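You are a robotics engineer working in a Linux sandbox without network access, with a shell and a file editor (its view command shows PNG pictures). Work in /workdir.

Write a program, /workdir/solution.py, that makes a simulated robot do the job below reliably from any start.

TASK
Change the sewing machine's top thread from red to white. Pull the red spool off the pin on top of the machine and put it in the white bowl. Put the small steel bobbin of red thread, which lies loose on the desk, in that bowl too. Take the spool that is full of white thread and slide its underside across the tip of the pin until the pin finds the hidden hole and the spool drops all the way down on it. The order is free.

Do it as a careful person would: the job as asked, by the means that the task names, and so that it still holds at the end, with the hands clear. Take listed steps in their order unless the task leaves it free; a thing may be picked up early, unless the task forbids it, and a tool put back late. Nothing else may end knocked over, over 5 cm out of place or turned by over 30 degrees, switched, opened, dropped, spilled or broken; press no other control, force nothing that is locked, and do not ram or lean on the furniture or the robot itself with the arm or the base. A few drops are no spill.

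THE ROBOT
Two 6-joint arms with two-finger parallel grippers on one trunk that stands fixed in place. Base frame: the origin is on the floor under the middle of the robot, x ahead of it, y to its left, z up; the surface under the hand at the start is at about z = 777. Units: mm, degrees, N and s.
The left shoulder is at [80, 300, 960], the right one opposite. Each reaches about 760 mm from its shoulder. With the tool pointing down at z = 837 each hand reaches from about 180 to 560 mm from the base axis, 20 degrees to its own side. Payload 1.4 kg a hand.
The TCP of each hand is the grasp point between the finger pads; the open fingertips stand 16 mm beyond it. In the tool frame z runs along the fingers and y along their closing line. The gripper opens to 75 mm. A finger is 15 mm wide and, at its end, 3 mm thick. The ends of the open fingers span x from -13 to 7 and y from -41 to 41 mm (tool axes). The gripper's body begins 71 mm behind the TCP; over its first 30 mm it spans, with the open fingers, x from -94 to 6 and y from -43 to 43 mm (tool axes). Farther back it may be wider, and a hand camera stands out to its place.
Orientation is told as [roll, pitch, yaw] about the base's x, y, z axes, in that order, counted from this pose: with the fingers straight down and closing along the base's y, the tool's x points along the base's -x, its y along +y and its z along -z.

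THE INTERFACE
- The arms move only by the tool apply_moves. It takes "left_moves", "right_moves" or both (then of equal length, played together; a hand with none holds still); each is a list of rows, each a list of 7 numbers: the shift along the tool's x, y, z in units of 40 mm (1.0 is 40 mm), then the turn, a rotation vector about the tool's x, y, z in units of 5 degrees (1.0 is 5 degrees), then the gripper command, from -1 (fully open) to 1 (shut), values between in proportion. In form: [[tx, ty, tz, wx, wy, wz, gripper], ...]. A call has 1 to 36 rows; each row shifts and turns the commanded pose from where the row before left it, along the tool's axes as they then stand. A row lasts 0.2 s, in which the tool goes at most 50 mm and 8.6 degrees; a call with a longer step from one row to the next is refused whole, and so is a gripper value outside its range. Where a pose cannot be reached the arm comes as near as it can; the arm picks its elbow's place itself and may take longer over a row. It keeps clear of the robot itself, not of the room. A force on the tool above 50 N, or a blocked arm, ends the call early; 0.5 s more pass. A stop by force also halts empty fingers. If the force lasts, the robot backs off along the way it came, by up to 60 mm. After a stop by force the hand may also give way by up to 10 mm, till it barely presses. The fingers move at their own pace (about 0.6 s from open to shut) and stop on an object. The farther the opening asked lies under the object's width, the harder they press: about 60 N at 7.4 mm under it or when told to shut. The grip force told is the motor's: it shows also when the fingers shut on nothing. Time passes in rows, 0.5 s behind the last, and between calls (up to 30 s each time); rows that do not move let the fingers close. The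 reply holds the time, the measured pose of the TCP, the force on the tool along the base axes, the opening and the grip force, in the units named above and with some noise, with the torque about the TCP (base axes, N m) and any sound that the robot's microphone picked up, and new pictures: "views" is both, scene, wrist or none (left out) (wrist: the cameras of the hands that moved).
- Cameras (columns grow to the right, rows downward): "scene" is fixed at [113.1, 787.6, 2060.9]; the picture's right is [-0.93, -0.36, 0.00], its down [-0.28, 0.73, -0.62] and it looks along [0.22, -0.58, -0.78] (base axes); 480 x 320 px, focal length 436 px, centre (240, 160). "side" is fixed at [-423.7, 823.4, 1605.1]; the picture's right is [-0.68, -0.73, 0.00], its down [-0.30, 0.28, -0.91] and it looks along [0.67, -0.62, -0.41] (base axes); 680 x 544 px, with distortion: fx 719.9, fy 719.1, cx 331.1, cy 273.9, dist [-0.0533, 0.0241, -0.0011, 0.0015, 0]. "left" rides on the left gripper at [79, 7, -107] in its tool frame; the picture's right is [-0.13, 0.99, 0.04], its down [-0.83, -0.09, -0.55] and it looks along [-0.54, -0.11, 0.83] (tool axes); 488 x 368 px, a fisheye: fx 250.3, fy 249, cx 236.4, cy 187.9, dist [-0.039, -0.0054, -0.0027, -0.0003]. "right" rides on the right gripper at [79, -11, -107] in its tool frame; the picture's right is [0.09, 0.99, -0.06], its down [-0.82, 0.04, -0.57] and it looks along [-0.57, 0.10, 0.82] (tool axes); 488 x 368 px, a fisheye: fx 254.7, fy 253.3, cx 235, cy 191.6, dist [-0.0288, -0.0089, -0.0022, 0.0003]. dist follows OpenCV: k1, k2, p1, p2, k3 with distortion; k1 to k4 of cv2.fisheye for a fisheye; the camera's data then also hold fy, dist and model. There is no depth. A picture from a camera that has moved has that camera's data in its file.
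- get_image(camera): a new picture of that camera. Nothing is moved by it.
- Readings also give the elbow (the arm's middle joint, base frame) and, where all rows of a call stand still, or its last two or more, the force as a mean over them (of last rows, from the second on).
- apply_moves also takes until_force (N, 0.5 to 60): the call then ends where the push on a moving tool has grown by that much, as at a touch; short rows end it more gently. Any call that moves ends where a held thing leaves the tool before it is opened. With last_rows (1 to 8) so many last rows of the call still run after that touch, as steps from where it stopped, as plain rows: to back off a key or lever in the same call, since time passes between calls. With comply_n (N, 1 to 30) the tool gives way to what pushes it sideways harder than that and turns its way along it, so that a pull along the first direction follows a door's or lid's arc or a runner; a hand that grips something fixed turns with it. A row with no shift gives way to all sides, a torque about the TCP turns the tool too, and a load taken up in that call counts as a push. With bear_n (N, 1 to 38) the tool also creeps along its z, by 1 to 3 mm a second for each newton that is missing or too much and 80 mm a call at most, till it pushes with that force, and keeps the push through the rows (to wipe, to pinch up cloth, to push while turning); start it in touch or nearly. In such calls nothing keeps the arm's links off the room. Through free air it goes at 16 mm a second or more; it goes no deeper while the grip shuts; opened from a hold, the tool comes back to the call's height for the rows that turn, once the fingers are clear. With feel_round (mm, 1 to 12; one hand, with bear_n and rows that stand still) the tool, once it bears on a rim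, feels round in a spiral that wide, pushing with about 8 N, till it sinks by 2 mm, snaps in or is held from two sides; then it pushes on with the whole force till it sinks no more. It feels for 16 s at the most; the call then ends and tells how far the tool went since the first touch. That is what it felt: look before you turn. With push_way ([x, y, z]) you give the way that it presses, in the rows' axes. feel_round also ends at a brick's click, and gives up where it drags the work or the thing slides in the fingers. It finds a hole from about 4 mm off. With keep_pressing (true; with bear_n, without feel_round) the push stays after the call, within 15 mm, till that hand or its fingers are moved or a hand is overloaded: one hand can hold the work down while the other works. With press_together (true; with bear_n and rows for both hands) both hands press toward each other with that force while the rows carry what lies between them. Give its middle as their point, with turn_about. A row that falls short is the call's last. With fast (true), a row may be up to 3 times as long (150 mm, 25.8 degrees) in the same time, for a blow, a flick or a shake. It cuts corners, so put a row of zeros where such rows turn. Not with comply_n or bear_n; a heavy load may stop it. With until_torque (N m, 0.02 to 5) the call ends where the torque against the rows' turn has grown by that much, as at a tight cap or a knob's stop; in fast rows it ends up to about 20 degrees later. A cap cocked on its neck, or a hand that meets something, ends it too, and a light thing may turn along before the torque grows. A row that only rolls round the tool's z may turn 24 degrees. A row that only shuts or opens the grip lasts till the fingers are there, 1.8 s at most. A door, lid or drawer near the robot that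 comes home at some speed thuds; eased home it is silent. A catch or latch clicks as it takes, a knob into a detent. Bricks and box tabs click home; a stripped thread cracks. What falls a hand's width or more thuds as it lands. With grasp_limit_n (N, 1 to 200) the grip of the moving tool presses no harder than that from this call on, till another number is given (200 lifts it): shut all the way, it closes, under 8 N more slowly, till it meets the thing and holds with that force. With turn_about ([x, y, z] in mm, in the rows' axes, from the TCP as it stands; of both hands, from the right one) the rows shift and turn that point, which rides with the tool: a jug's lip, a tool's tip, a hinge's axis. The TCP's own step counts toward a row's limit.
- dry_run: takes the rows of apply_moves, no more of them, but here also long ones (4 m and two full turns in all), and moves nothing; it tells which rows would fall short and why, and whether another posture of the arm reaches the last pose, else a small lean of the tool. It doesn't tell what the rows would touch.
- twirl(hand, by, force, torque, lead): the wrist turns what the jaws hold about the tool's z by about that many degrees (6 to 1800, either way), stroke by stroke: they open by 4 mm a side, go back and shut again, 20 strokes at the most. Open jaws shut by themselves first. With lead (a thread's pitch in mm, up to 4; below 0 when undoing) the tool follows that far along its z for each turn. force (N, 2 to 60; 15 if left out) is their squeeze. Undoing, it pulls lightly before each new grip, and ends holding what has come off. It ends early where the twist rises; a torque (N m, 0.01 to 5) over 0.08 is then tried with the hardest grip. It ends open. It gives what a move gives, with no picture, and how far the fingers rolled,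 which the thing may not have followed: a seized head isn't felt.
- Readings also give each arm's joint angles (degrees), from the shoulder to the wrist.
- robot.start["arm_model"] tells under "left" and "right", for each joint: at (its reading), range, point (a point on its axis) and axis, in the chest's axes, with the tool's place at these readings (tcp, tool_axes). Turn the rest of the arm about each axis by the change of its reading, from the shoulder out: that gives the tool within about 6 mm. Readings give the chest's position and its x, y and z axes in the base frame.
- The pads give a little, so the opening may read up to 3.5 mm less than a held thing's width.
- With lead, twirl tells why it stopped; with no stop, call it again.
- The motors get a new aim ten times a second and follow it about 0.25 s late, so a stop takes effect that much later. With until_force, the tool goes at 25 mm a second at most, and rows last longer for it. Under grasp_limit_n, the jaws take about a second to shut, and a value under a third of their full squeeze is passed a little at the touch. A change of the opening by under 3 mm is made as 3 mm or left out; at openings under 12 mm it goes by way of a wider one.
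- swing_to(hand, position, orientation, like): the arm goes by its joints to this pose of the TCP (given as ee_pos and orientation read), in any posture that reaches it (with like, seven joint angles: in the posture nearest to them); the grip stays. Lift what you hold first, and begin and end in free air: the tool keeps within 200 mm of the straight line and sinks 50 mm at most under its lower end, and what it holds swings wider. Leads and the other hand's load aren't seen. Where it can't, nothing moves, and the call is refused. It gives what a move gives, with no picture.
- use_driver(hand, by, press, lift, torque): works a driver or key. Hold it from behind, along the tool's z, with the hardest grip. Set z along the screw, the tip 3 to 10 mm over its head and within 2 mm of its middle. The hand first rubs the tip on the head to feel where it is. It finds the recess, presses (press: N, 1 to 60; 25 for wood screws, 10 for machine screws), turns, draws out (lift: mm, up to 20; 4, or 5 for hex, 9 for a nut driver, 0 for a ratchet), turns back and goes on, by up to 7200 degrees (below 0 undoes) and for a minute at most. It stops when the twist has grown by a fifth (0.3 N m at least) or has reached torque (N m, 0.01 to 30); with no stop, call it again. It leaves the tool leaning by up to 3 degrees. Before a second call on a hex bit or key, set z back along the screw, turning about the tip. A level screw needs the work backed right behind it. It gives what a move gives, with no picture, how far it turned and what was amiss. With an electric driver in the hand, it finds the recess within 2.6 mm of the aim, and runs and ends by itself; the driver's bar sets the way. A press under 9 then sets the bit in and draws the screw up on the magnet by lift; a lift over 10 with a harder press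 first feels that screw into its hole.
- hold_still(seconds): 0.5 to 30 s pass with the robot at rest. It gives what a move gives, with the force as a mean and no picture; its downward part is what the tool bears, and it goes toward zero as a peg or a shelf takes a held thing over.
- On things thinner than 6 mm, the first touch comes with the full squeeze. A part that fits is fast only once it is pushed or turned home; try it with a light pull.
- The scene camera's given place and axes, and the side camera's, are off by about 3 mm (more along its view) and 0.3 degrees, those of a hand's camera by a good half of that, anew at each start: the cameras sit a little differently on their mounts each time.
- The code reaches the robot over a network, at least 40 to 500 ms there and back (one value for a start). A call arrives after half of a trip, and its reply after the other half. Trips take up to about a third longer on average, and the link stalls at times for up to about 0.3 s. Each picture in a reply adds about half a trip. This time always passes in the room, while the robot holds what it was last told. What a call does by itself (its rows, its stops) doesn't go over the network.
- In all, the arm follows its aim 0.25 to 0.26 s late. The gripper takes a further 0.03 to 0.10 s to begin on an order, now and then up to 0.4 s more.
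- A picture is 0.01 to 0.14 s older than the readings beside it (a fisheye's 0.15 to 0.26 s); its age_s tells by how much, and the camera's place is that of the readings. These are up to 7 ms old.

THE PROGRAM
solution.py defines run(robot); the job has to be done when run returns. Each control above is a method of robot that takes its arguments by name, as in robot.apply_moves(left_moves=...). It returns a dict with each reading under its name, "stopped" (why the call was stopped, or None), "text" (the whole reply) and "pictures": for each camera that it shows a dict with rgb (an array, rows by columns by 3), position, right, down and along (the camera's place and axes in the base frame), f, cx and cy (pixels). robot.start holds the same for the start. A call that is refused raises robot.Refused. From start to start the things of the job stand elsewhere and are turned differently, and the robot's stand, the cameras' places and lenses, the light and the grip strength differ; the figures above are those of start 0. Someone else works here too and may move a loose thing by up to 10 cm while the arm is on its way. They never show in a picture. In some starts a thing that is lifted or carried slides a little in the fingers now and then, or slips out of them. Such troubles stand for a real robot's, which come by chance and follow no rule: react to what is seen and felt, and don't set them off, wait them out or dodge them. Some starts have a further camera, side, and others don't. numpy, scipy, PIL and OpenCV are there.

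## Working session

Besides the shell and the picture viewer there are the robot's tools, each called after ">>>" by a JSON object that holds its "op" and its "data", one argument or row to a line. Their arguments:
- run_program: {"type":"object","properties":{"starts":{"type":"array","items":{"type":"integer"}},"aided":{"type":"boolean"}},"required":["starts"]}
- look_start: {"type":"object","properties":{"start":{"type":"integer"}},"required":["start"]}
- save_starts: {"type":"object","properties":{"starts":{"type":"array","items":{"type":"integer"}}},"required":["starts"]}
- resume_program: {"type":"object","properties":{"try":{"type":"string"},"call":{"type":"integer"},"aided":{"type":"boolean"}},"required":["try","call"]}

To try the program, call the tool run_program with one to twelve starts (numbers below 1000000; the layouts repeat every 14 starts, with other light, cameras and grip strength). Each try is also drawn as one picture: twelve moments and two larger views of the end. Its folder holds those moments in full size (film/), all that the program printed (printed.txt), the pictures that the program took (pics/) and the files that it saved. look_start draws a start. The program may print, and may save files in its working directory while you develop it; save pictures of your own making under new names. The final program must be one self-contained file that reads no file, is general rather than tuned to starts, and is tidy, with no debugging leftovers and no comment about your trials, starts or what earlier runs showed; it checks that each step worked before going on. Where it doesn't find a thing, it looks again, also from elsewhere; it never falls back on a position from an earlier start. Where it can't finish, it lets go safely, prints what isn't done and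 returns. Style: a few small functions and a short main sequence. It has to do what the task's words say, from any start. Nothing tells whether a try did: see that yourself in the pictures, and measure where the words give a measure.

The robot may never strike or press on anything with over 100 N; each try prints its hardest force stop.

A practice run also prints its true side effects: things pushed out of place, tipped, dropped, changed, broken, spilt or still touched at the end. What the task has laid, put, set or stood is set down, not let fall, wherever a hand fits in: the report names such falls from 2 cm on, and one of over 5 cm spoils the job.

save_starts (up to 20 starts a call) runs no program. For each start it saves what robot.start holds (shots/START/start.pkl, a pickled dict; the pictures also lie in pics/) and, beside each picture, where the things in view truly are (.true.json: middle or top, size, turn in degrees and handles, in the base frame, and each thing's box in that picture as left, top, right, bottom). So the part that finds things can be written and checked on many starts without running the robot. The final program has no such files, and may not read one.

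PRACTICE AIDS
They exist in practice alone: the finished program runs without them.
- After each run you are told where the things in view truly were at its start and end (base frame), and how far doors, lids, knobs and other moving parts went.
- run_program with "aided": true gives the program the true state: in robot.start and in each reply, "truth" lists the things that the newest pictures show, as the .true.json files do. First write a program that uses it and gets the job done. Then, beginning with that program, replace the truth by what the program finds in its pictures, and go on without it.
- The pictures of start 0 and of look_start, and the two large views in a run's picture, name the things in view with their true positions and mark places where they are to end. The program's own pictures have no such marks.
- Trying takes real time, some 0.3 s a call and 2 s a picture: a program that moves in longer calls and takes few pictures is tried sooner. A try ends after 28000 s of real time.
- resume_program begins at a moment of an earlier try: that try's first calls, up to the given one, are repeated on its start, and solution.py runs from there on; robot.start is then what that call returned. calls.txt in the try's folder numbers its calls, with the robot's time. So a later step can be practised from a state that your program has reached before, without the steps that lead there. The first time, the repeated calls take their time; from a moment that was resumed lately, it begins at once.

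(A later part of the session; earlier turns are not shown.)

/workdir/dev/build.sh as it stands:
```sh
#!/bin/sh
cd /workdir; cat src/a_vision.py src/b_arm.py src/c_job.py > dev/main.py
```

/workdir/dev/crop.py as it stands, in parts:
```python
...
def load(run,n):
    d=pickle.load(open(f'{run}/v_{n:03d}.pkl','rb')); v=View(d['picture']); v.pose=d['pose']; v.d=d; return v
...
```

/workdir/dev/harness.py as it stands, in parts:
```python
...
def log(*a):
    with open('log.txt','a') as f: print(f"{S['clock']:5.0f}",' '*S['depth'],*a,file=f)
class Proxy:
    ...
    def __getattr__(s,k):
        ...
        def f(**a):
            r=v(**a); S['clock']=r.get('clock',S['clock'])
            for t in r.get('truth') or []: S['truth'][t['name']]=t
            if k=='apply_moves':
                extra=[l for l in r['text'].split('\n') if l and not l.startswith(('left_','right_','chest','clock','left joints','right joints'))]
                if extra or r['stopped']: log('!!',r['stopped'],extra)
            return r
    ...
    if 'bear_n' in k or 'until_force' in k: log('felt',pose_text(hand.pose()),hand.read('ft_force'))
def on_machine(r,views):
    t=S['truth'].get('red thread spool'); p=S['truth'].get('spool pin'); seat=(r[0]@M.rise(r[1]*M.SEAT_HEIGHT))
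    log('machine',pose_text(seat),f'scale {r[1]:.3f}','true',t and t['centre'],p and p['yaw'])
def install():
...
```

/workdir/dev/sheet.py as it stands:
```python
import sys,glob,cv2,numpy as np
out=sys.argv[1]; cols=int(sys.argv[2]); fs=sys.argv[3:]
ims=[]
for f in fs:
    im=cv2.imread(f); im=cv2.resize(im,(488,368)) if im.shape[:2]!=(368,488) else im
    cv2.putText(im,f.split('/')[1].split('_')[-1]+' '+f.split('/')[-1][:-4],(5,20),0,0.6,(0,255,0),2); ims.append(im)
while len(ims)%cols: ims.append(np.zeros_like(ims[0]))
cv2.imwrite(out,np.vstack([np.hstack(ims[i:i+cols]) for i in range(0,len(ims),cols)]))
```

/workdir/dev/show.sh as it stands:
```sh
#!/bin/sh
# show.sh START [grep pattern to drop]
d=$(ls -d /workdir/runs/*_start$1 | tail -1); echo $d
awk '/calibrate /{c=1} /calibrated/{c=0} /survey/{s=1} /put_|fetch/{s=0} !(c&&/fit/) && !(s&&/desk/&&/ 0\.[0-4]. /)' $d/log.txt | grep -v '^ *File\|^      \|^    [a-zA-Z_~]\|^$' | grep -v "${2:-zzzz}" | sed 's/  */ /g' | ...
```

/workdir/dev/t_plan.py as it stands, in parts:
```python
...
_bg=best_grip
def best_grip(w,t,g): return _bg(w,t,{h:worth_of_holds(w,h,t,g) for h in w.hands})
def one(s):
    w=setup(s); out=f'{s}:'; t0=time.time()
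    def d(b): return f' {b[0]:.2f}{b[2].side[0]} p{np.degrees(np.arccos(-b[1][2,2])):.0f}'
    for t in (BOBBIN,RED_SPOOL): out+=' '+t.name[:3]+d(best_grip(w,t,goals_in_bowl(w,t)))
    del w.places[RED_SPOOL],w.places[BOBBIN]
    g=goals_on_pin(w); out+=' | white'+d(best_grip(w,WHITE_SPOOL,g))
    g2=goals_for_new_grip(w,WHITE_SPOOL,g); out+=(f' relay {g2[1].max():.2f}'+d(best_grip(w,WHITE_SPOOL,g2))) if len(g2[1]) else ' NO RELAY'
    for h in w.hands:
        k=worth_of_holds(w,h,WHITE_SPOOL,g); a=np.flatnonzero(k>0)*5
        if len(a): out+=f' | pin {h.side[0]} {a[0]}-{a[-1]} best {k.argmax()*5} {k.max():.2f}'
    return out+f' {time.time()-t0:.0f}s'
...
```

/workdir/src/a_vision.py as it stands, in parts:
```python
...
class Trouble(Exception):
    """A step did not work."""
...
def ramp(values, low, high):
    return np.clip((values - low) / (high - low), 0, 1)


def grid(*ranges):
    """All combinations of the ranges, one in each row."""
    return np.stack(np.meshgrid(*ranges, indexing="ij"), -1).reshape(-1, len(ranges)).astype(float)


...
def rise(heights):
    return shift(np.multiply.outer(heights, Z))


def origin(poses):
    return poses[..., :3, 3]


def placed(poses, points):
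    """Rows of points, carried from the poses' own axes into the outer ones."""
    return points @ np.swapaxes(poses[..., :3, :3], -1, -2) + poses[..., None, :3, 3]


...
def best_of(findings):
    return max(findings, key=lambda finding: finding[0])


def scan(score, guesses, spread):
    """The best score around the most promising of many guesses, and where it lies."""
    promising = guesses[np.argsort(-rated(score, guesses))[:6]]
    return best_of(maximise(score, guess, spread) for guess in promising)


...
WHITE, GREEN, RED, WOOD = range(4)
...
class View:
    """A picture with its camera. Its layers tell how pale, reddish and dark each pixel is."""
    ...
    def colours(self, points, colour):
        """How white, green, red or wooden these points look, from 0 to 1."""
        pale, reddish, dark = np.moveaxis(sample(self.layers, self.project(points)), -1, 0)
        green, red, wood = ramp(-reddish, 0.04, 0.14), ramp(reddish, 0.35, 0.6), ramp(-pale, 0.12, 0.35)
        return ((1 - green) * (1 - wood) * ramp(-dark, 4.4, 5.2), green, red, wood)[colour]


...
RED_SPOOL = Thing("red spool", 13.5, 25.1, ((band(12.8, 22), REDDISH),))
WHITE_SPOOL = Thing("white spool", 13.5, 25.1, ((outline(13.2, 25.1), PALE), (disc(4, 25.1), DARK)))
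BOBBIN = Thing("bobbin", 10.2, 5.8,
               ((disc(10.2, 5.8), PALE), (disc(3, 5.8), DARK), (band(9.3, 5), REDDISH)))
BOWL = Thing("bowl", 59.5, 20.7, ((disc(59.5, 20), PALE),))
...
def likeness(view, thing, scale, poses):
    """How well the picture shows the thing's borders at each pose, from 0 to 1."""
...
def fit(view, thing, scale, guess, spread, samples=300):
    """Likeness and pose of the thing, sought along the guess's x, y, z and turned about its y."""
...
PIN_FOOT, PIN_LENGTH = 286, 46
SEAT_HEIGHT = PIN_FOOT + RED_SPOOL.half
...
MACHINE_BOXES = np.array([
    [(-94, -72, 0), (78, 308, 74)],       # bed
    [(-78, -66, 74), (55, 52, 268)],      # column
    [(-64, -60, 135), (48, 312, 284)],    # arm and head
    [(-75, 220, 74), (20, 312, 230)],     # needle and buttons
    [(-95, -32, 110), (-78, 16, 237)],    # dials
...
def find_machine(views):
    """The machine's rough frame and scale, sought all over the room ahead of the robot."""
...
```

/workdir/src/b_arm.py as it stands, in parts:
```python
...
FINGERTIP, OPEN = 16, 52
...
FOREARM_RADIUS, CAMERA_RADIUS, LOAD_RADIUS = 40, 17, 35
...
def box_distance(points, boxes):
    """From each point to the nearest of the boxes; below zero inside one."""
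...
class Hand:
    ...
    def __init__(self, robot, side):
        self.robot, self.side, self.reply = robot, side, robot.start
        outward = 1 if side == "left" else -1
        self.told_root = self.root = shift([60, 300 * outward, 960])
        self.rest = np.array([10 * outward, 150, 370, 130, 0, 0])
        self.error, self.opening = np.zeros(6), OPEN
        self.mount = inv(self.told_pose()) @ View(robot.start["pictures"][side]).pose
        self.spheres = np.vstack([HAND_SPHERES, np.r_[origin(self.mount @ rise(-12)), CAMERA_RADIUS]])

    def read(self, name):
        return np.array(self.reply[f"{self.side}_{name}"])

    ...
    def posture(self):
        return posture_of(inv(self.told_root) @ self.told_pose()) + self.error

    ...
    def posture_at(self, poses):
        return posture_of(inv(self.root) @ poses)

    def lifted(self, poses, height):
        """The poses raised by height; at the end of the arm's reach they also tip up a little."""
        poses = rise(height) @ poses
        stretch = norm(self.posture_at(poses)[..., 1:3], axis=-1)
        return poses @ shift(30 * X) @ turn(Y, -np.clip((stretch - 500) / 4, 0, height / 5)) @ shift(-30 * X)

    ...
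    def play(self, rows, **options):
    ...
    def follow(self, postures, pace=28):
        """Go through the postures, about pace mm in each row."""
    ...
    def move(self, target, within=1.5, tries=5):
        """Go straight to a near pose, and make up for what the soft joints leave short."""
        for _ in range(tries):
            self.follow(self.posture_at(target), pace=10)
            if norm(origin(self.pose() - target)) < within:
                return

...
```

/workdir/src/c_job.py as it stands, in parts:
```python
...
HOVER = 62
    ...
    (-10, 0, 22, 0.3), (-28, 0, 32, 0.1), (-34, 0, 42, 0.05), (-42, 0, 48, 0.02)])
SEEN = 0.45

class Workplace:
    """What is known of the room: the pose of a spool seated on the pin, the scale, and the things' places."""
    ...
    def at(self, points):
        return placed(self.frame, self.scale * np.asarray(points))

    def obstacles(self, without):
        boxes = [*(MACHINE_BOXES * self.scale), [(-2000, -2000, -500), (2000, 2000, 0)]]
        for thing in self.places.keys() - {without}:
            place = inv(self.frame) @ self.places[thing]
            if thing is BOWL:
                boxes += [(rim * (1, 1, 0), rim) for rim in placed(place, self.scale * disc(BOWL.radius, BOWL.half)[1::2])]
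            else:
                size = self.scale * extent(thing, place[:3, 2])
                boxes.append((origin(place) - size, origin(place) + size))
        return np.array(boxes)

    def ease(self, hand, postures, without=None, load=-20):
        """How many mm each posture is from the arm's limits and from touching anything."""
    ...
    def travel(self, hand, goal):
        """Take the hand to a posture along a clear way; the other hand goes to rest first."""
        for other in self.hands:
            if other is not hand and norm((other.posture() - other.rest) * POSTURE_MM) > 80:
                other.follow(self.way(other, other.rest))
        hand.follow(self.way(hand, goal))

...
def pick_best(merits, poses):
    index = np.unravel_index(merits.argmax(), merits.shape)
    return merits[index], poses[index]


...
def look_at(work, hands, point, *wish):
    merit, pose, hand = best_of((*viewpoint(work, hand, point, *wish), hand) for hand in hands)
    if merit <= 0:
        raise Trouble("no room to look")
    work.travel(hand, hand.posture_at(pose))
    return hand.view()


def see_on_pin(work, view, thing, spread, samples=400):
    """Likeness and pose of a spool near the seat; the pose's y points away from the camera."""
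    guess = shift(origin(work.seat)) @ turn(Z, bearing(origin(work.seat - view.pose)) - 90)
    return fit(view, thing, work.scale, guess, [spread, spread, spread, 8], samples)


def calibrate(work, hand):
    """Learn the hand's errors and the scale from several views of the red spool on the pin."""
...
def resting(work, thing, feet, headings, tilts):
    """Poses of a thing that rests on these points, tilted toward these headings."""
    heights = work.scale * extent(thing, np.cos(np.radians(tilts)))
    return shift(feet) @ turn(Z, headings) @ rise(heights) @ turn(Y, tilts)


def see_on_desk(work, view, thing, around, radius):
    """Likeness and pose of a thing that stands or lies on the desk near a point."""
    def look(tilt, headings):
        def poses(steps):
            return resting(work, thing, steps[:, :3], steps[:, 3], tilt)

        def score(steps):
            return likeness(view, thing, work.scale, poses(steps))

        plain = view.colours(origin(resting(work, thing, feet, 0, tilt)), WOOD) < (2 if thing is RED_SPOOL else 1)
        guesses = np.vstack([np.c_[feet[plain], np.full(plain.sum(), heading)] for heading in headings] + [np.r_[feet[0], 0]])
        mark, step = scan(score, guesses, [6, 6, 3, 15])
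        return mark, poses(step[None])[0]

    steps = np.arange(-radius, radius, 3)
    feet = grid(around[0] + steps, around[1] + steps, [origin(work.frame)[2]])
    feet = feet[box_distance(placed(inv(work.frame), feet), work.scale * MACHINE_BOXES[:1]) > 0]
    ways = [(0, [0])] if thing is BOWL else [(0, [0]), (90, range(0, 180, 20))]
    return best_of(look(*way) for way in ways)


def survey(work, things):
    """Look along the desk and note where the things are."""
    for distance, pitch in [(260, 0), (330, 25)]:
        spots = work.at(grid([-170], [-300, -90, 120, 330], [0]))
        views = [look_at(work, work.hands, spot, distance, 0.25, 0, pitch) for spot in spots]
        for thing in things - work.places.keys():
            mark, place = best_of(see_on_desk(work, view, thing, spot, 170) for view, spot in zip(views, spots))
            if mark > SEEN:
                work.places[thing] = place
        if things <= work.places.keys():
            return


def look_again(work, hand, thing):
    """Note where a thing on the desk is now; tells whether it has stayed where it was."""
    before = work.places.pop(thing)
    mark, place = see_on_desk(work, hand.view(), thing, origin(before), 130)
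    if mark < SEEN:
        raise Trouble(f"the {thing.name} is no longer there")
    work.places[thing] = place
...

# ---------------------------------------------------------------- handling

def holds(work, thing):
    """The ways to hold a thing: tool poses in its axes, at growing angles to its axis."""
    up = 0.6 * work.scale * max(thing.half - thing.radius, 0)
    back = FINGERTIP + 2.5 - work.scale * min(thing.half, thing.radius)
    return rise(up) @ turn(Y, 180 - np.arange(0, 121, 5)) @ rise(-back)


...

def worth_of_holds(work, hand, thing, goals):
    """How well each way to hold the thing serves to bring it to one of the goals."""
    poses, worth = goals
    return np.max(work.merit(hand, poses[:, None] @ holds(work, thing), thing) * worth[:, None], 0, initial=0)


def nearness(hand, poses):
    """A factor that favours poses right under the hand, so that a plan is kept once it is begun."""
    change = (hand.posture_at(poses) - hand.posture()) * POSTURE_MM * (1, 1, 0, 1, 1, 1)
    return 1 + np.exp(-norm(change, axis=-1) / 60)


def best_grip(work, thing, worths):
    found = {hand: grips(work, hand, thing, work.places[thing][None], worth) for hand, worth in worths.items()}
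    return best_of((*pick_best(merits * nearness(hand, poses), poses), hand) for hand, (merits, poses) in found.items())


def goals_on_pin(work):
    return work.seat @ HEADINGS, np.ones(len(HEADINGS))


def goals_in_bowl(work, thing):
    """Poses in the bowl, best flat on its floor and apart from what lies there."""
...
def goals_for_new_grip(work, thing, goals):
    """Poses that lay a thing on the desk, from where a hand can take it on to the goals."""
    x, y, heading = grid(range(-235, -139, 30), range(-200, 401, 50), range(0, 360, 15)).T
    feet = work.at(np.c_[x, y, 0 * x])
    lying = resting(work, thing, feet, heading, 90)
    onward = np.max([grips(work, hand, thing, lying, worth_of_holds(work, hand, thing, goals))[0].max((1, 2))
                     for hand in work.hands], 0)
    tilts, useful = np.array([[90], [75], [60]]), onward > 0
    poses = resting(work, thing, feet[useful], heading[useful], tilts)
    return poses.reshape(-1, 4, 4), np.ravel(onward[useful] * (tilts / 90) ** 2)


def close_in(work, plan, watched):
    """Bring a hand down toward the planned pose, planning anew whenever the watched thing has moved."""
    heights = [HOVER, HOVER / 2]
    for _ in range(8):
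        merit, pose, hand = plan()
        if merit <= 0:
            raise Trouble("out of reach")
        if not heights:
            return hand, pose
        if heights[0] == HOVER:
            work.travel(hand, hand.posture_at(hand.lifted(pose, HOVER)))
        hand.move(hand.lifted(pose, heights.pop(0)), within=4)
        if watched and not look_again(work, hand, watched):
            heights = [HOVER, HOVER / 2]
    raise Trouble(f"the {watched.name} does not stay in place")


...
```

>>> {"op": "run_program", "data": {
  "starts": [3,0],
  "aided": true
}}

```text
start 3: the program ran to its end; ended at 215 s after 93 calls; force stops 0; side effects: none; picture: runs/011_start3/film.png
truly, at the start (base frame, mm): red thread spool middle [530.0, -67.0, 988.0], turned -5.0 degrees; button bowl middle [399.0, -346.0, 719.0], turned -14.0 degrees; red bobbin middle [322.0, -146.0, 705.0], turned 58.0 degrees; white thread spool middle [356.0, 50.0, 723.0], turned -52.0 degrees; spool pin top [530.0, -67.0, 965.0], turned -5.0 degrees; reverse button middle [488.0, 177.0, 895.0], slid to -0.0 (shut 0.0, open 3.0); start button middle [488.0, 177.0, 858.0], slid to -0.0 (shut 0.0, open 3.0); bobbin cover middle [480.0, 175.0, 768.0], slid to 0.0 (shut 0.0, open 30.0); hand wheel middle [513.0, -148.0, 912.0], turned to 0.0 degrees (shut 0.0, open 360.0); needle bar middle [546.0, 168.0, 829.0], slid to 0.1 (shut 0.0, open 26.0); soft tape measure middle [303.0, 290.0, 700.0], its own corners [[247.0, -405.0, 700.0], [374.0, 983.0, 700.0], [359.0, 984.0, 700.0], [232.0, -404.0, 700.0]], 100% lying open; blue test strip middle [443.0, 399.0, 700.0], its own corners [[368.0, 357.0, 700.0], [516.0, 357.0, 700.0], [518.0, 440.0, 700.0], [369.0, 440.0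, 700.0]], 100% lying open; presser foot middle [558.0, 168.0, 798.0], slid to 7.4 (shut 0.0, open 7.0); stitch pattern dial middle [449.0, -66.0, 897.0], turned to -35.0 degrees (shut -35.0, open 35.0); sewing machine power switch middle [483.0, -133.0, 728.0], slid to 0.0 (shut 0.0, open 9.0); stitch length dial middle [449.0, -66.0, 825.0], turned to -20.0 degrees (shut -60.0, open 60.0)
truly, at the end (base frame, mm): red thread spool middle [387.0, -335.0, 730.0], turned -83.0 degrees; button bowl middle [399.0, -346.0, 719.0], turned -14.0 degrees; red bobbin middle [409.0, -356.0, 712.0], turned 25.0 degrees; white thread spool middle [356.0, 50.0, 723.0], turned -52.0 degrees; spool pin top [530.0, -67.0, 965.0], turned -5.0 degrees; speed slider middle [437.0, -40.0, 742.0], slid to 0.0 (shut 0.0, open 37.0); stitch length dial middle [449.0, -66.0, 825.0], turned to -20.0 degrees (shut -60.0, open 60.0); bobbin cover middle [480.0, 175.0, 768.0], slid to 0.0 (shut 0.0, open 30.0); sewing machine middle [531.0, 45.0, 856.0], turned -95.0 degrees; start button middle [488.0, 177.0, 858.0], slid to -0.0 (shut 0.0, open 3.0); stitch pattern dial middle [449.0, -66.0, 897.0], turned to -35.0 degrees (shut -35.0, open 35.0); reverse button middle [488.0, 177.0, 895.0], slid to -0.0 (shut 0.0, open 3.0); presser foot lever middle [554.0, 99.0, 861.0], turned to 38.0 degrees (shut 0.0, open 38.0); needle bar middle [546.0, 168.0, 829.0], slid to 0.1 (shut 0.0, open 26.0); sewing machine power switch middle [483.0, -133.0, 728.0], slid to 0.0 (shut 0.0, open 9.0); presser foot middle [558.0, 168.0, 798.0], slid to 7.4 (shut 0.0, open 7.0)
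truly, parts that move: reverse button slides from 0 (shut) to 3 (open) mm: -0 at the start, -0 to -0 on the way, -0 at the end; start button slides from 0 (shut) to 3 (open) mm: -0 at the start, -0 to -0 on the way, -0 at the end; bobbin cover slides from 0 (shut) to 30 (open) mm: 0 at the start, 0 to 0 on the way, 0 at the end; hand wheel turns from 0 (shut) to 360 (open) degrees: 0 at the start, 0 to 0 on the way, 0 at the end; needle bar slides from 0 (shut) to 26 (open) mm: 0.1 at the start, 0.1 to 0.1 on the way, 0.1 at the end; presser foot slides from 0 (shut) to 7 (open) mm: 7.4 at the start, 7.4 to 7.4 on the way, 7.4 at the end; stitch pattern dial turns from -35 (shut) to 35 (open) degrees: -35 at the start, -35 to -35 on the way, -35 at the end; sewing machine power switch slides from 0 (shut) to 9 (open) mm: 0 at the start, 0 to 0 on the way, 0 at the end
ing.name} is no longer there")
main.Trouble: the white spool is no longer there

start 0: the program ran to its end; ended at 247 s after 119 calls; force stops 0; side effects: none; picture: runs/011_start0/film.png
truly, at the start (base frame, mm): red thread spool middle [607.0, 18.0, 1099.0], turned -2.0 degrees; button bowl middle [505.0, -251.0, 799.0], turned -78.0 degrees; red bobbin middle [454.0, -43.0, 783.0], turned 15.0 degrees; white thread spool middle [459.0, 370.0, 803.0], turned 83.0 degrees; spool pin top [607.0, 18.0, 1073.0], turned -2.0 degrees; bobbin cover middle [534.0, 286.0, 853.0], slid to 0.0 (shut 0.0, open 33.0); soft tape measure middle [329.0, 401.0, 778.0], its own corners [[316.0, -379.0, 778.0], [358.0, 1180.0, 778.0], [341.0, 1180.0, 778.0], [299.0, -379.0, 778.0]], 100% lying open; start button middle [543.0, 288.0, 954.0], slid to -0.0 (shut 0.0, open 3.0); reverse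 button middle [543.0, 288.0, 995.0], slid to -0.0 (shut 0.0, open 3.0); needle bar middle [608.0, 282.0, 921.0], slid to 0.1 (shut 0.0, open 29.0); presser foot middle [622.0, 283.0, 887.0], slid to 8.3 (shut 0.0, open 8.0); presser foot lever middle [623.0, 205.0, 957.0], turned to 38.0 degrees (shut 0.0, open 38.0); blue test strip middle [477.0, 533.0, 778.0], its own corners [[396.0, 480.0, 778.0], [562.0, 491.0, 778.0], [558.0, 584.0, 778.0], [392.0, 573.0, 778.0]], 100% lying open; sewing machine middle [600.0, 144.0, 951.0], turned -92.0 degrees; speed slider middle [502.0, 42.0, 824.0], slid to 0.0 (shut 0.0, open 42.0); sewing machine power switch middle [560.0, -59.0, 808.0], slid to 0.0 (shut 0.0, open 10.0)
truly, at the end (base frame, mm): red thread spool middle [503.0, -241.0, 797.0], turned -88.0 degrees; button bowl middle [505.0, -251.0, 799.0], turned -78.0 degrees; red bobbin middle [511.0, -265.0, 790.0], turned -2.0 degrees; white thread spool middle [389.0, 284.0, 790.0], turned 152.0 degrees; spool pin top [607.0, 18.0, 1073.0], turned -2.0 degrees; soft tape measure middle [329.0, 401.0, 778.0], its own corners [[316.0, -379.0, 778.0], [358.0, 1180.0, 778.0], [341.0, 1180.0, 778.0], [299.0, -379.0, 778.0]], 100% lying open; bobbin cover middle [534.0, 286.0, 853.0], slid to 0.0 (shut 0.0, open 33.0); start button middle [543.0, 288.0, 954.0], slid to -0.0 (shut 0.0, open 3.0); reverse button middle [543.0, 288.0, 995.0], slid to -0.0 (shut 0.0, open 3.0); needle bar middle [608.0, 282.0, 921.0], slid to 0.1 (shut 0.0, open 29.0); presser foot middle [622.0, 283.0, 887.0], slid to 8.3 (shut 0.0, open 8.0); blue test strip middle [477.0, 533.0, 778.0], its own corners [[396.0, 480.0, 778.0], [562.0, 491.0, 778.0], [558.0, 584.0, 778.0], [392.0,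 573.0, 778.0]], 100% lying open; speed slider middle [502.0, 42.0, 824.0], slid to 0.0 (shut 0.0, open 42.0); sewing machine middle [600.0, 144.0, 951.0], turned -92.0 degrees; stitch length dial middle [517.0, 14.0, 917.0], turned to -20.0 degrees (shut -60.0, open 60.0); stitch pattern dial middle [517.0, 14.0, 998.0], turned to -35.0 degrees (shut -35.0, open 35.0)
truly, parts that move: bobbin cover slides from 0 (shut) to 33 (open) mm: 0 at the start, 0 to 0 on the way, 0 at the end; start button slides from 0 (shut) to 3 (open) mm: -0 at the start, -0 to -0 on the way, -0 at the end; reverse button slides from 0 (shut) to 3 (open) mm: -0 at the start, -0 to -0 on the way, -0 at the end; needle bar slides from 0 (shut) to 29 (open) mm: 0.1 at the start, 0.1 to 0.1 on the way, 0.1 at the end; presser foot slides from 0 (shut) to 8 (open) mm: 8.3 at the start, 8.3 to 8.3 on the way, 8.3 at the end; presser foot lever turns from 0 (shut) to 38 (open) degrees: 38 at the start, 38 to 38 on the way, 38 at the end; speed slider slides from 0 (shut) to 42 (open) mm: 0 at the start, 0 to 0 on the way, 0 at the end; sewing machine power switch slides from 0 (shut) to 10 (open) mm: 0 at the start, 0 to 0 on the way, 0 at the end
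hand): the held thing left the tool; the commanded pose is now the measured one
```

```bash
cd /workdir; dev/show.sh 3 'grip?\|goal'
```

```text
/workdir/runs/011_start3
 8 machine [535.3 -79.7 977.8] tilt 0 hd -9 scale 0.921 true [530.0, -67.0, 988.0] -5.0
 8 calibrate left
 46 calibrated left [ 0. -0.2 -2.1] spool [533.4 -66.8 988.9] scale 0.931
 46 calibrate right
 81 calibrated right [ 0.7 -0.8 -2.8] spool [528. -69. 988.5] scale 0.930
 81 survey
 104 desk v16 white spool 0.63 [355.5 36.8 714.9] tilt 0 hd 15 off [-10.8 175. ] dz 3.0
 104 desk v17 white spool 0.67 [358.7 42.6 714.9] tilt 0 hd 14 off [-37.6 -12.1] dz 3.0
 104 desk v15 bowl 0.64 [ 397.4 -357.7 710.6] tilt 0 hd -14 off [ 60.9 -26.6] dz 2.7
 104 desk v15 bobbin 0.64 [ 324.3 -156.4 691.1] tilt 0 hd 6 off [-12.2 174.6] dz -2.9
 104 desk v16 bobbin 0.62 [ 324.2 -155.6 697. ] tilt 0 hd 10 off [-42.2 -17.4] dz 3.0
 104 put_in_bowl bobbin
 104 fetch bobbin
 104 pick bobbin
 128 move r [ 319.3 -158.9 765. ] tilt 25 hd 26 err [-0.8 -0.1 -1.3] F [0.7 0. 2.9] gap 51.9
 128 desk v19 bobbin 0.65 [ 324.8 -154.7 695.1] tilt 0 hd -15 off [0.5 1.7] dz 1.1
 131 move r [ 319.8 -157. 738. ] tilt 25 hd 25 err [0.6 0.9 1. ] F [-0.1 0.4 3.1] gap 51.9
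 131 desk v20 bobbin 0.65 [ 326.3 -153.9 693.1] tilt 0 hd 1 off [1.5 0.8] dz -0.9
 138 move r [ 321.1 -155.9 704.9] tilt 25 hd 21 err [-1.2 -1.3 1.2] F [-6. -4.8 19.4] gap 51.6
 141 grip r 0 gap 17.7 34.9
 144 move r [ 321.1 -155.9 766.9] tilt 25 hd 21 err [ 0.7 -0. 0.6] F [ 0.4 -1. -2.8] gap 17.7
 144 fit v21 bobbin 0.64 off [ 1.6 -0.6 -2.2] turn -1.0 dist 153
 150 move r [ 401.7 -362.1 782.4] tilt 34 hd -13 err [-1. -0.5 -0.6] F [0.2 0.2 2.1] gap 17.7
 150 desk v22 bowl 0.70 [ 400.9 -358.7 707.8] tilt 0 hd 7 off [ 3.6 -1. ] dz -0.0
 153 move r [ 405.2 -363.1 748.7] tilt 34 hd -13 err [-1.2 -0.8 -0.7] F [-0.5 1.3 2.3] gap 17.7
 153 desk v23 bowl 0.61 [ 400.9 -358.4 707. ] tilt 0 hd -13 off [-0.1 0.4] dz -0.9
 155 move r [ 405.2 -362.8 716.8] tilt 34 hd -13 err [-0.8 -0.6 -0.7] F [-1.4 0.8 4.6] gap 17.7
 155 let_go
 156 grip r 31.7 gap 31.8 0.0
 160 move r [ 404.9 -363. 778.2] tilt 33 hd -13 err [ 1.3 -0.5 0.8] F [ 4.4 0.6 -3.4] gap 31.8
 160 put_in_bowl red spool
 160 fetch red spool
 160 pick red spool
 170 move r [ 530.7 -82.5 1055. ] tilt 38 hd 31 err [ 0.5 0.1 -0.7] F [-11.1 -5.1 -7.6] gap 51.6
 173 move r [ 532. -81.7 1019.8] tilt 40 hd 31 err [-1. 0.7 -2.6] F [10.1 4.2 5.4] gap 51.6
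 175 move r [532. -81.7 988.8] tilt 40 hd 31 err [-0.3 0.2 0.6] F [9.1 3.9 2.4] gap 51.6
 177 grip r 0 gap 24.0 36.9
 180 move r [ 532. -81.7 1050.8] tilt 40 hd 31 err [-0.3 0.3 0.7] F [-4. -2.4 -2.7] gap 23.1
 180 fit v24 red spool 0.71 off [ 4.4 1.8 -0.7] turn 0.2 dist 152
 187 move r [ 382.6 -351.6 798. ] tilt 30 hd 6 err [-0.7 -0.2 -1.2] F [0.8 0.7 2.3] gap 22.5
 187 desk v25 bowl 0.64 [ 400.5 -358.9 707.9] tilt 0 hd -9 off [-0.3 -0.6] dz 0.0
 189 move r [ 382.3 -352.1 767.9] tilt 30 hd 6 err [ 0.2 -0.1 1.1] F [ 0.1 -0.3 1.9] gap 22.5
 189 desk v26 bowl 0.62 [ 400.6 -358.7 707.3] tilt 0 hd 14 off [0.1 0.2] dz -0.5
 191 move r [ 382.4 -351.9 736.4] tilt 30 hd 6 err [ 0.4 -0.2 -0.2] F [ 0.8 -0.7 2.2] gap 22.5
 191 let_go
 193 grip r 36.5 gap 36.6 0.0
 196 move r [ 382.9 -351.6 798.1] tilt 30 hd 6 err [-1. -0.4 -0.1] F [ 0.4 1. -2.2] gap 36.6
 196 put_on_pin white spool
 196 fetch white spool
 196 pick white spool
 207 move l [355. 45.3 787.2] tilt 50 hd -36 err [-0.6 1.5 -1.9] F [-2.3 2.7 -1.1] gap 51.9
 207 desk v27 white spool 0.59 [357.2 35.4 712.6] tilt 0 hd 15 off [-1.5 -7.2] dz 0.7
 211 move l [353.4 38. 784.9] tilt 50 hd -35 err [ 0.4 -0.6 0.5] F [-1.3 1.2 1. ] gap 51.9
 211 desk v28 white spool 0.57 [358. 35. 712.3] tilt 0 hd -1 off [ 0.9 -0.3] dz 0.4
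 214 move l [354.1 37.4 753.6] tilt 50 hd -31 err [-1. 1.3 -1.1] F [-1.7 3.2 4.3] gap 51.9
 214 desk v29 white spool 0.44 [357.1 34.2 711.5] tilt 0 hd -4 off [-0.9 -0.9] dz -0.4
 214 TROUBLE pick the white spool is no longer there
 214 Traceback (most recent call last):
main.Trouble: the white spool is no longer there
 214 end cpu 41
```

```bash
cd /workdir; dev/show.sh 0 'grip?\|goal\|let_go' | sed -n '/pick bobbin/,$p' | awk '/put_on_pin/{p=1} p||/fit|grip r 0|desk.*bobbin/'; python3 dev/sheet.py dev/s.png 3 runs/011_start3/o_02{0,1,6,9}.png $(ls runs/011_start0/o_*.png | tail -5)
```

```text
 113 desk v19 bobbin 0.64 [458.5 -39.2 769.6] tilt 0 hd -0 off [1.2 2.1] dz -2.8
 116 desk v20 bobbin 0.63 [458. -39.9 770.2] tilt 0 hd -13 off [-0.5 -0.7] dz -2.3
 122 grip r 0 gap 19.4 35.6
 126 fit v21 bobbin 0.61 off [ 0.3 -0.8 -0.8] turn -0.7 dist 143
 165 grip r 0 gap 25.4 35.9
 166 fit v25 red spool 0.68 off [ 3.5 1.1 -5.6] turn -0.4 dist 137
 183 put_on_pin white spool
 183 fetch white spool
 183 pick white spool
 200 move l [450. 366.8 866.6] tilt 50 hd 15 err [-0.2 -0.3 -1.5] F [-0.5 1. 1.9] gap 52.1
 200 desk v28 white spool 0.66 [457.7 366.6 791. ] tilt 0 hd 15 off [ 4.4 -1.1] dz -1.5
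 202 move l [454.4 365.7 832.1] tilt 50 hd 15 err [0.2 0.7 0.7] F [-0.1 0.8 2. ] gap 52.1
 202 desk v29 white spool 0.58 [457.5 366.6 790.4] tilt 0 hd 10 off [-0.2 0. ] dz -2.1
 210 move l [454.2 366. 800.5] tilt 50 hd 10 err [-1.4 0.1 -1.9] F [-1.3 -0.9 -2.6] gap 52.1
 212 grip l 0 gap 25.7 34.3
 215 move l [454.2 366. 862.5] tilt 50 hd 10 err [-0.9 -1. -1.1] F [-0.2 0.9 -3.8] gap 25.7
 215 fit v30 white spool 0.47 off [3.6 0.1 0. ] turn 6.6 dist 140
 222 move l [386.9 295.8 850.6] tilt 33 hd 60 err [1. 0.2 2.6] F [4.9 1.8 0.8] gap 25.4
 224 move l [386.9 295.8 819.6] tilt 33 hd 60 err [-0.9 -0.5 2.2] F [3.4 1.3 0.9] gap 25.4
 225 move l [386.9 295.8 788.6] tilt 33 hd 60 err [-0.2 -0.1 1.2] F [-4.3 -2.6 3.4] gap 25.4
 227 grip l 39.4 gap 39.4 0.0
 230 move l [387. 295.8 851.7] tilt 34 hd 61 err [0.3 0.5 0. ] F [ 1.7 -0.4 -3.2] gap 39.4
 230 desk v31 white spool 0.61 [381.5 283.9 783.4] tilt 90 hd 60 off [-0.7 -4. ] dz 3.0
 230 pick white spool
 236 move l [386. 291.8 849.5] tilt 25 hd 60 err [-1. 0.3 -1.9] F [-1.7 -1.3 1.4] gap 52.4
 236 desk v32 white spool 0.65 [380.4 280.9 782.1] tilt 90 hd 60 off [-1. -3.] dz 1.7
 239 move l [385. 288.7 817.2] tilt 25 hd 60 err [1.8 1.3 1.7] F [-0.1 1. 2.5] gap 52.4
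 239 desk v33 white spool 0.64 [380.6 280.8 781.4] tilt 90 hd 60 off [ 0.2 -0.1] dz 1.0
 242 move l [385.2 288.7 785.5] tilt 25 hd 60 err [-0.1 -0.2 -0. ] F [-0.2 1.1 2.7] gap 52.4
 244 grip l 0 gap 25.4 35.6
 247 !! stopped in row 7 (left hand): the held thing left the tool; the commanded pose is now the measured one ['stopped in row 7 (left hand): the held thing left the tool; the commanded pos
 247 TROUBLE move the left arm stopped: stopped in row 7 (left hand): the held thing left the tool; the commanded pose is now the measured one
 247 Traceback (most recent call last):
main.Trouble: the left arm stopped: stopped in row 7 (left hand): the held thing left the tool; the commanded pose is now the measured one
 247 end cpu 49
```

View /workdir/dev/s.png

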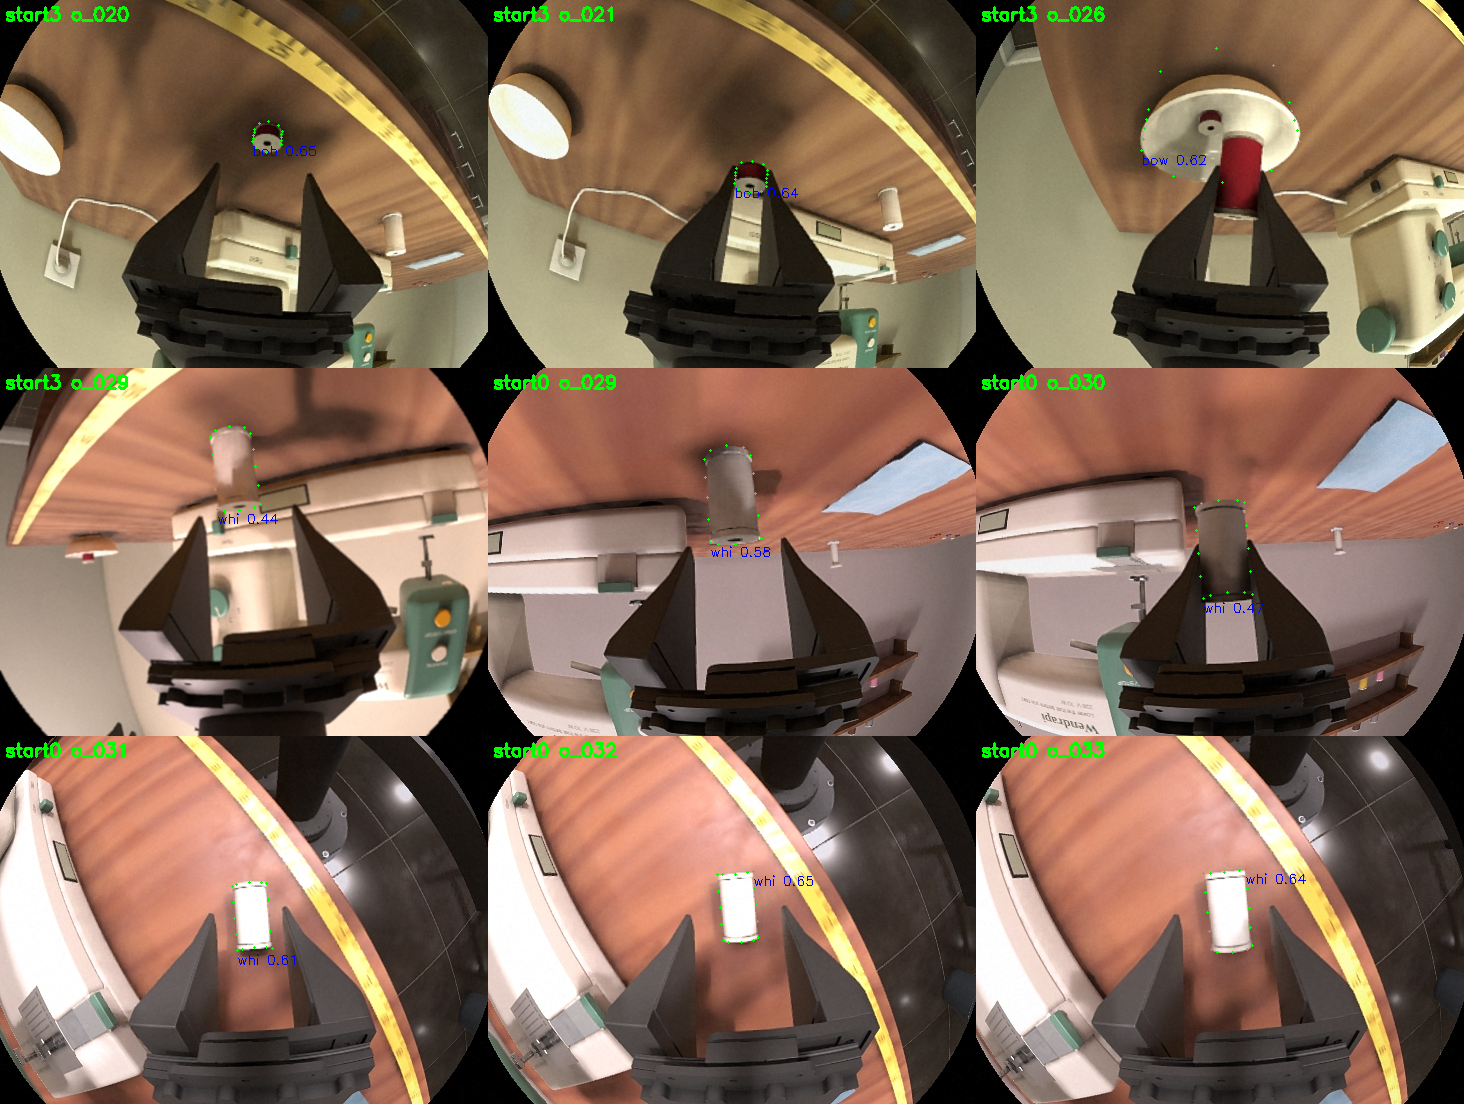

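```bash
cd /workdir; python3 - <<'EOF'
s=open('src/c_job.py').read()
i=s.index("def see_on_desk("); j=s.index("# ---------------------------------------------------------------- handling")
s=s[:i]+'''def see_on_desk(work, view, thing, around, radius):
    """Likeness and pose of a thing that stands or lies near a point, on the desk or in the bowl."""
    def look(tilt, headings):
        def poses(steps):
            return resting(work, thing, steps[..., :3], steps[..., 3], tilt)

        wood = view.colours(origin(resting(work, thing, feet, 0, tilt)), WOOD)
        likely = np.vstack([feet[0], feet[wood < 1]])
        guesses = np.vstack([np.insert(likely, 3, heading, 1) for heading in headings])
        mark, step = scan(lambda steps: likeness(view, thing, work.scale, poses(steps)), guesses, [6, 6, 4, 15])
        return mark, poses(step)

    steps = np.arange(-radius, radius + 1, 3)
    feet = grid(around[0] + steps, around[1] + steps, [origin(work.frame)[2]])
    feet[box_distance(placed(inv(work.frame), feet), work.scale * MACHINE_BOXES[:1]) < 1, 2] += work.scale * BED_HEIGHT
    if thing is not BOWL:
        feet[work.in_bowl(feet), 2] += work.scale * BOWL_FLOOR
    ways = [(0, [0])] if thing is BOWL else [(0, [0]), (90, range(0, 180, 20))]
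    return best_of(look(*way) for way in ways)


def survey(work, things):
    """Look along the desk, from one side after another, till the places of these things are known."""
    for wish in [(260, 0.25, 0, 0), (300, 0.25, 25, 25), (200, 0.3, -25, 10)]:
        if missing := [thing for thing in things if thing not in work.places]:
            spots = work.at(grid([-170], [-300, -90, 120, 330], [0]))
            views = [look_at(work, work.hands, spot, *wish) for spot in spots]
        for thing in missing:
            mark, place = best_of(see_on_desk(work, view, thing, spot, 170) for view, spot in zip(views, spots))
            if mark > SEEN:
                work.places[thing] = place


def look_again(work, view, thing):
    """Note where a loose thing is now; tells whether it has stayed where it was."""
    before = work.places.pop(thing)
    near, place = see_on_desk(work, view, thing, origin(before), 3)
    mark, place = best_of([(near + 0.15, place), see_on_desk(work, view, thing, origin(before), 129)])
    if mark < SEEN:
        raise Trouble(f"the {thing.name} is no longer there")
    work.places[thing] = place
    return norm(origin(place - before)) < 6 and abs(place[:3, 2] @ before[:3, 2]) > 0.98


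'''+s[j:]
s=s.replace("SEEN = 0.45","BOWL_FLOOR, BED_HEIGHT = 8, 74\nSEEN = 0.5")
s=s.replace('''    def obstacles(self''','''    def in_bowl(self, points):
        bowl = origin(self.places[BOWL]) if BOWL in self.places else np.inf
        return norm((points - bowl)[..., :2], axis=-1) < 0.8 * self.scale * BOWL.radius

    def obstacles(self''')
i=s.index("def close_in(")
s=s[:i]+'''def close_in(work, plan, watched=None):
    """Bring a hand down toward the planned pose, planning anew whenever the watched thing has moved."""
    heights = [HOVER, HOVER / 2]
    for _ in range(8):
        merit, pose, hand = plan()
        if merit <= 0:
            raise Trouble("no hand reaches there")
        if not heights:
            return hand, pose
        if heights[0] == HOVER:
            work.travel(hand, hand.posture_at(hand.lifted(pose, HOVER)))
        hand.move(hand.lifted(pose, heights.pop(0)), within=4)
        if watched and not look_again(work, hand.view(), watched):
            heights = [HOVER, HOVER / 2]
    raise Trouble(f"the {watched.name} does not stay in place")


def is_holding(work, hand):
    return hand.load is not None and abs(hand.read("finger_gap") + 2 - 2 * work.scale * hand.load.radius) < 7


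def see_hold(work, hand):
    """Check that the hand has its load, and see how that sits in the fingers."""
    if not is_holding(work, hand):
        raise Trouble(f"the {hand.load.name} is not in the {hand.side} hand")
    _, pose = fit(hand.view(), hand.load, work.scale, hand.pose() @ inv(hand.hold), [8, 3, 10, 20], 3000)
    hand.hold = inv(pose) @ hand.pose()


def pick(work, thing, goals):
    """Take the thing in a way that serves for the goals; returns the hand that has it."""
    worths = worth_of_holds(work, thing, goals)
    on_pin = work.places[thing] is work.seat
    hand, grip = close_in(work, lambda: best_grip(work, thing, worths), None if on_pin else thing)
    hand.move(grip, tries=3)
    hand.load, hand.hold = thing, inv(work.places.pop(thing)) @ grip
    hand.grip(0)
    hand.move(hand.lifted(grip, HOVER), within=3)
    see_hold(work, hand)
    return hand


def best_goal(work, hand, goals):
    poses, worth = goals[0] @ hand.hold, goals[1]
    return *pick_best(work.merit(hand, poses) * worth * nearness(hand, poses), poses), hand


def let_go(hand):
    hand.grip(min(hand.read("finger_gap") + 14, 75))
    hand.load = None
    hand.move(hand.lifted(hand.pose(), HOVER), within=6)
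    hand.grip(OPEN)


def set_down(work, hand, find_goals, watched=None):
    """Set the hand's load down at the best of the goals, and see where it has come to rest."""
    _, pose = close_in(work, lambda: best_goal(work, hand, find_goals()), watched)
    hand.move(pose, within=2.5, tries=2)
    thing = hand.load
    work.places[thing] = pose @ inv(hand.hold)
    let_go(hand)
    view = hand.view()
    for seen in filter(None, (watched, thing)):
        look_again(work, view, seen)


def fetch(work, thing, goals):
    """A hand that holds the thing fit for the goals; where no grip serves, it is first laid down for a new one."""
    def merit(goals):
        return best_grip(work, thing, worth_of_holds(work, thing, goals))[0]

    for _ in range(3):
        hand = next((hand for hand in work.hands if hand.load is thing), None)
        if hand is None:
            direct = merit(goals)
            detour = direct < 0.2 and merit(between := goals_for_new_grip(work, thing, goals)) > direct
            hand = pick(work, thing, between if detour else goals)
        if best_goal(work, hand, goals)[0] > 0.2 * max(map(max, worth_of_holds(work, thing, goals).values())):
            return hand
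        between = goals_for_new_grip(work, thing, goals)
        set_down(work, hand, lambda: between)
    raise Trouble(f"no good grip on the {thing.name}")


def put_in_bowl(work, thing):
    hand = fetch(work, thing, goals_in_bowl(work, thing))
    set_down(work, hand, lambda: goals_in_bowl(work, thing), BOWL)


def put_on_pin(work, thing):
    """Bear the spool's underside on the pin's tip, slide it round until it sinks, and let it down."""
    hand = fetch(work, thing, goals_on_pin(work))
    tip = work.scale * PIN_LENGTH
    work.travel(hand, hand.posture_at(hand.lifted(best_goal(work, hand, goals_on_pin(work))[1], HOVER)))
    see_hold(work, hand)
    _, seated, _ = best_goal(work, hand, goals_on_pin(work))
    hand.move(hand.lifted(seated, tip + 5), within=1, tries=8)
    hand.view()
    hand.play(np.zeros((4, 6)), bear_n=6, feel_round=8, push_way=list(-hand.pose()[2, :3]))
    hand.view()
    if origin(hand.pose() - seated)[2] > tip - 12:
        raise Trouble("the pin has not found the hole")
    hand.move(hand.lifted(seated, 6), within=4, tries=2)
    let_go(hand)
    check_pin(work, thing)


def check_pin(work, thing):
    view = look_at(work, work.hands, origin(work.seat), 150, 0.3, 0, 30)
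    if see_on_pin(work, view, thing, 4)[0] > 0.2:
        work.places[thing] = work.seat


# ---------------------------------------------------------------- the job

def get_bearings(work):
    robot = work.robot
    for hand in work.hands:
        hand.follow([hand.posture() + (0, -100, 40, 0, 0, 0), hand.rest])
    fixed = [name for name in robot.start["pictures"] if name not in ("left", "right")]
    pictures = [reply["pictures"][name] for name in fixed for reply in (robot.start, robot.get_image(camera=name))]
    frame, work.scale = find_machine([View(picture) for picture in pictures])
    work.places[RED_SPOOL] = work.seat = frame @ rise(work.scale * SEAT_HEIGHT)
    work.hands = [hand for hand in work.hands if norm(origin(work.seat - hand.root)) < 900]
    for hand in work.hands:
        calibrate(work, hand)
    survey(work, [BOWL, BOBBIN, WHITE_SPOOL])


def is_home(work, thing):
    place = work.places.get(thing)
    return place is work.seat if thing is WHITE_SPOOL else place is not None and work.in_bowl(origin(place))


def recover(work, thing):
    """After trouble: raise the hands, open the empty ones, and look for what has gone missing."""
    for hand in work.hands:
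        if not is_holding(work, hand):
            hand.load = None
            hand.grip(OPEN)
        if work.ease(hand, hand.posture(), load=LOAD_RADIUS) < 10:
            hand.move(hand.lifted(hand.pose(), HOVER / 2), tries=1)
    held = any(hand.load is thing for hand in work.hands)
    if thing is not BOBBIN and not held and thing not in work.places:
        check_pin(work, thing)
    survey(work, [BOWL] if held else [BOWL, thing])
    return held or thing in work.places


def persist(work, step, thing):
    """Repeat a step till the thing is seen where it belongs."""
    for _ in range(6):
        try:
            if not recover(work, thing) or is_home(work, thing):
                return
            step(work, thing)
        except Trouble as trouble:
            print(f"Trying again: {trouble}")


def run(robot):
    work = Workplace(robot)
    get_bearings(work)
    persist(work, put_in_bowl, BOBBIN)
    persist(work, put_in_bowl, RED_SPOOL)
    persist(work, put_on_pin, WHITE_SPOOL)
    for hand in work.hands:
        work.travel(hand, hand.rest)
    print([bool(is_home(work, thing)) for thing in (BOBBIN, RED_SPOOL, WHITE_SPOOL)])
'''
i=s.index("def worth_of_holds("); j=s.index("def nearness(")
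s=s[:i]+'''def worth_of_holds(work, thing, goals):
    """For each hand, how well each way to hold the thing serves to bring it to one of the goals."""
    poses, worth = goals[0][:, None] @ holds(work, thing), goals[1][:, None]
    return {hand: np.max(work.merit(hand, poses, thing) * worth, 0, initial=0) for hand in work.hands}


'''+s[j:]
s=s.replace('''lying, worth_of_holds(work, hand, thing, goals))[0].max((1, 2))
                     for hand in work.hands], 0)''','''lying, worth)[0].max((1, 2))
                     for hand, worth in worth_of_holds(work, thing, goals).items()], 0)''')
s=s.replace("FINGERTIP + 2.5","FINGERTIP + 3")
open('src/c_job.py','w').write(s)
s=open('src/b_arm.py').read()
s=s.replace("np.zeros(6), OPEN\n","np.zeros(6), OPEN\n        self.load = self.hold = None\n")
open('src/b_arm.py','w').write(s)
s=open('src/a_vision.py').read()
s=s.replace("green, red, wood)[colour]","green, red, wood * (1 - ramp(reddish, 0.6, 0.7)))[colour]")
open('src/a_vision.py','w').write(s)
s=open('dev/harness.py').read()
s=s.replace("log('!!',r['stopped'],extra)","log('!!',' | '.join(extra))").replace("def on_machine(r,views):\n","def on_machine(r,views):\n    pickle.dump([v.picture for v in views],open('machine.pkl','wb'))\n")
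open('dev/harness.py','w').write(s)
s=open('dev/t_plan.py').read()
s=s.replace("{h:worth_of_holds(w,h,t,g) for h in w.hands}","worth_of_holds(w,t,g)").replace("worth_of_holds(w,h,WHITE_SPOOL,g)","worth_of_holds(w,WHITE_SPOOL,g)[h]")
open('dev/t_plan.py','w').write(s)
EOF
sh dev/build.sh
```

```text
(no output)
```

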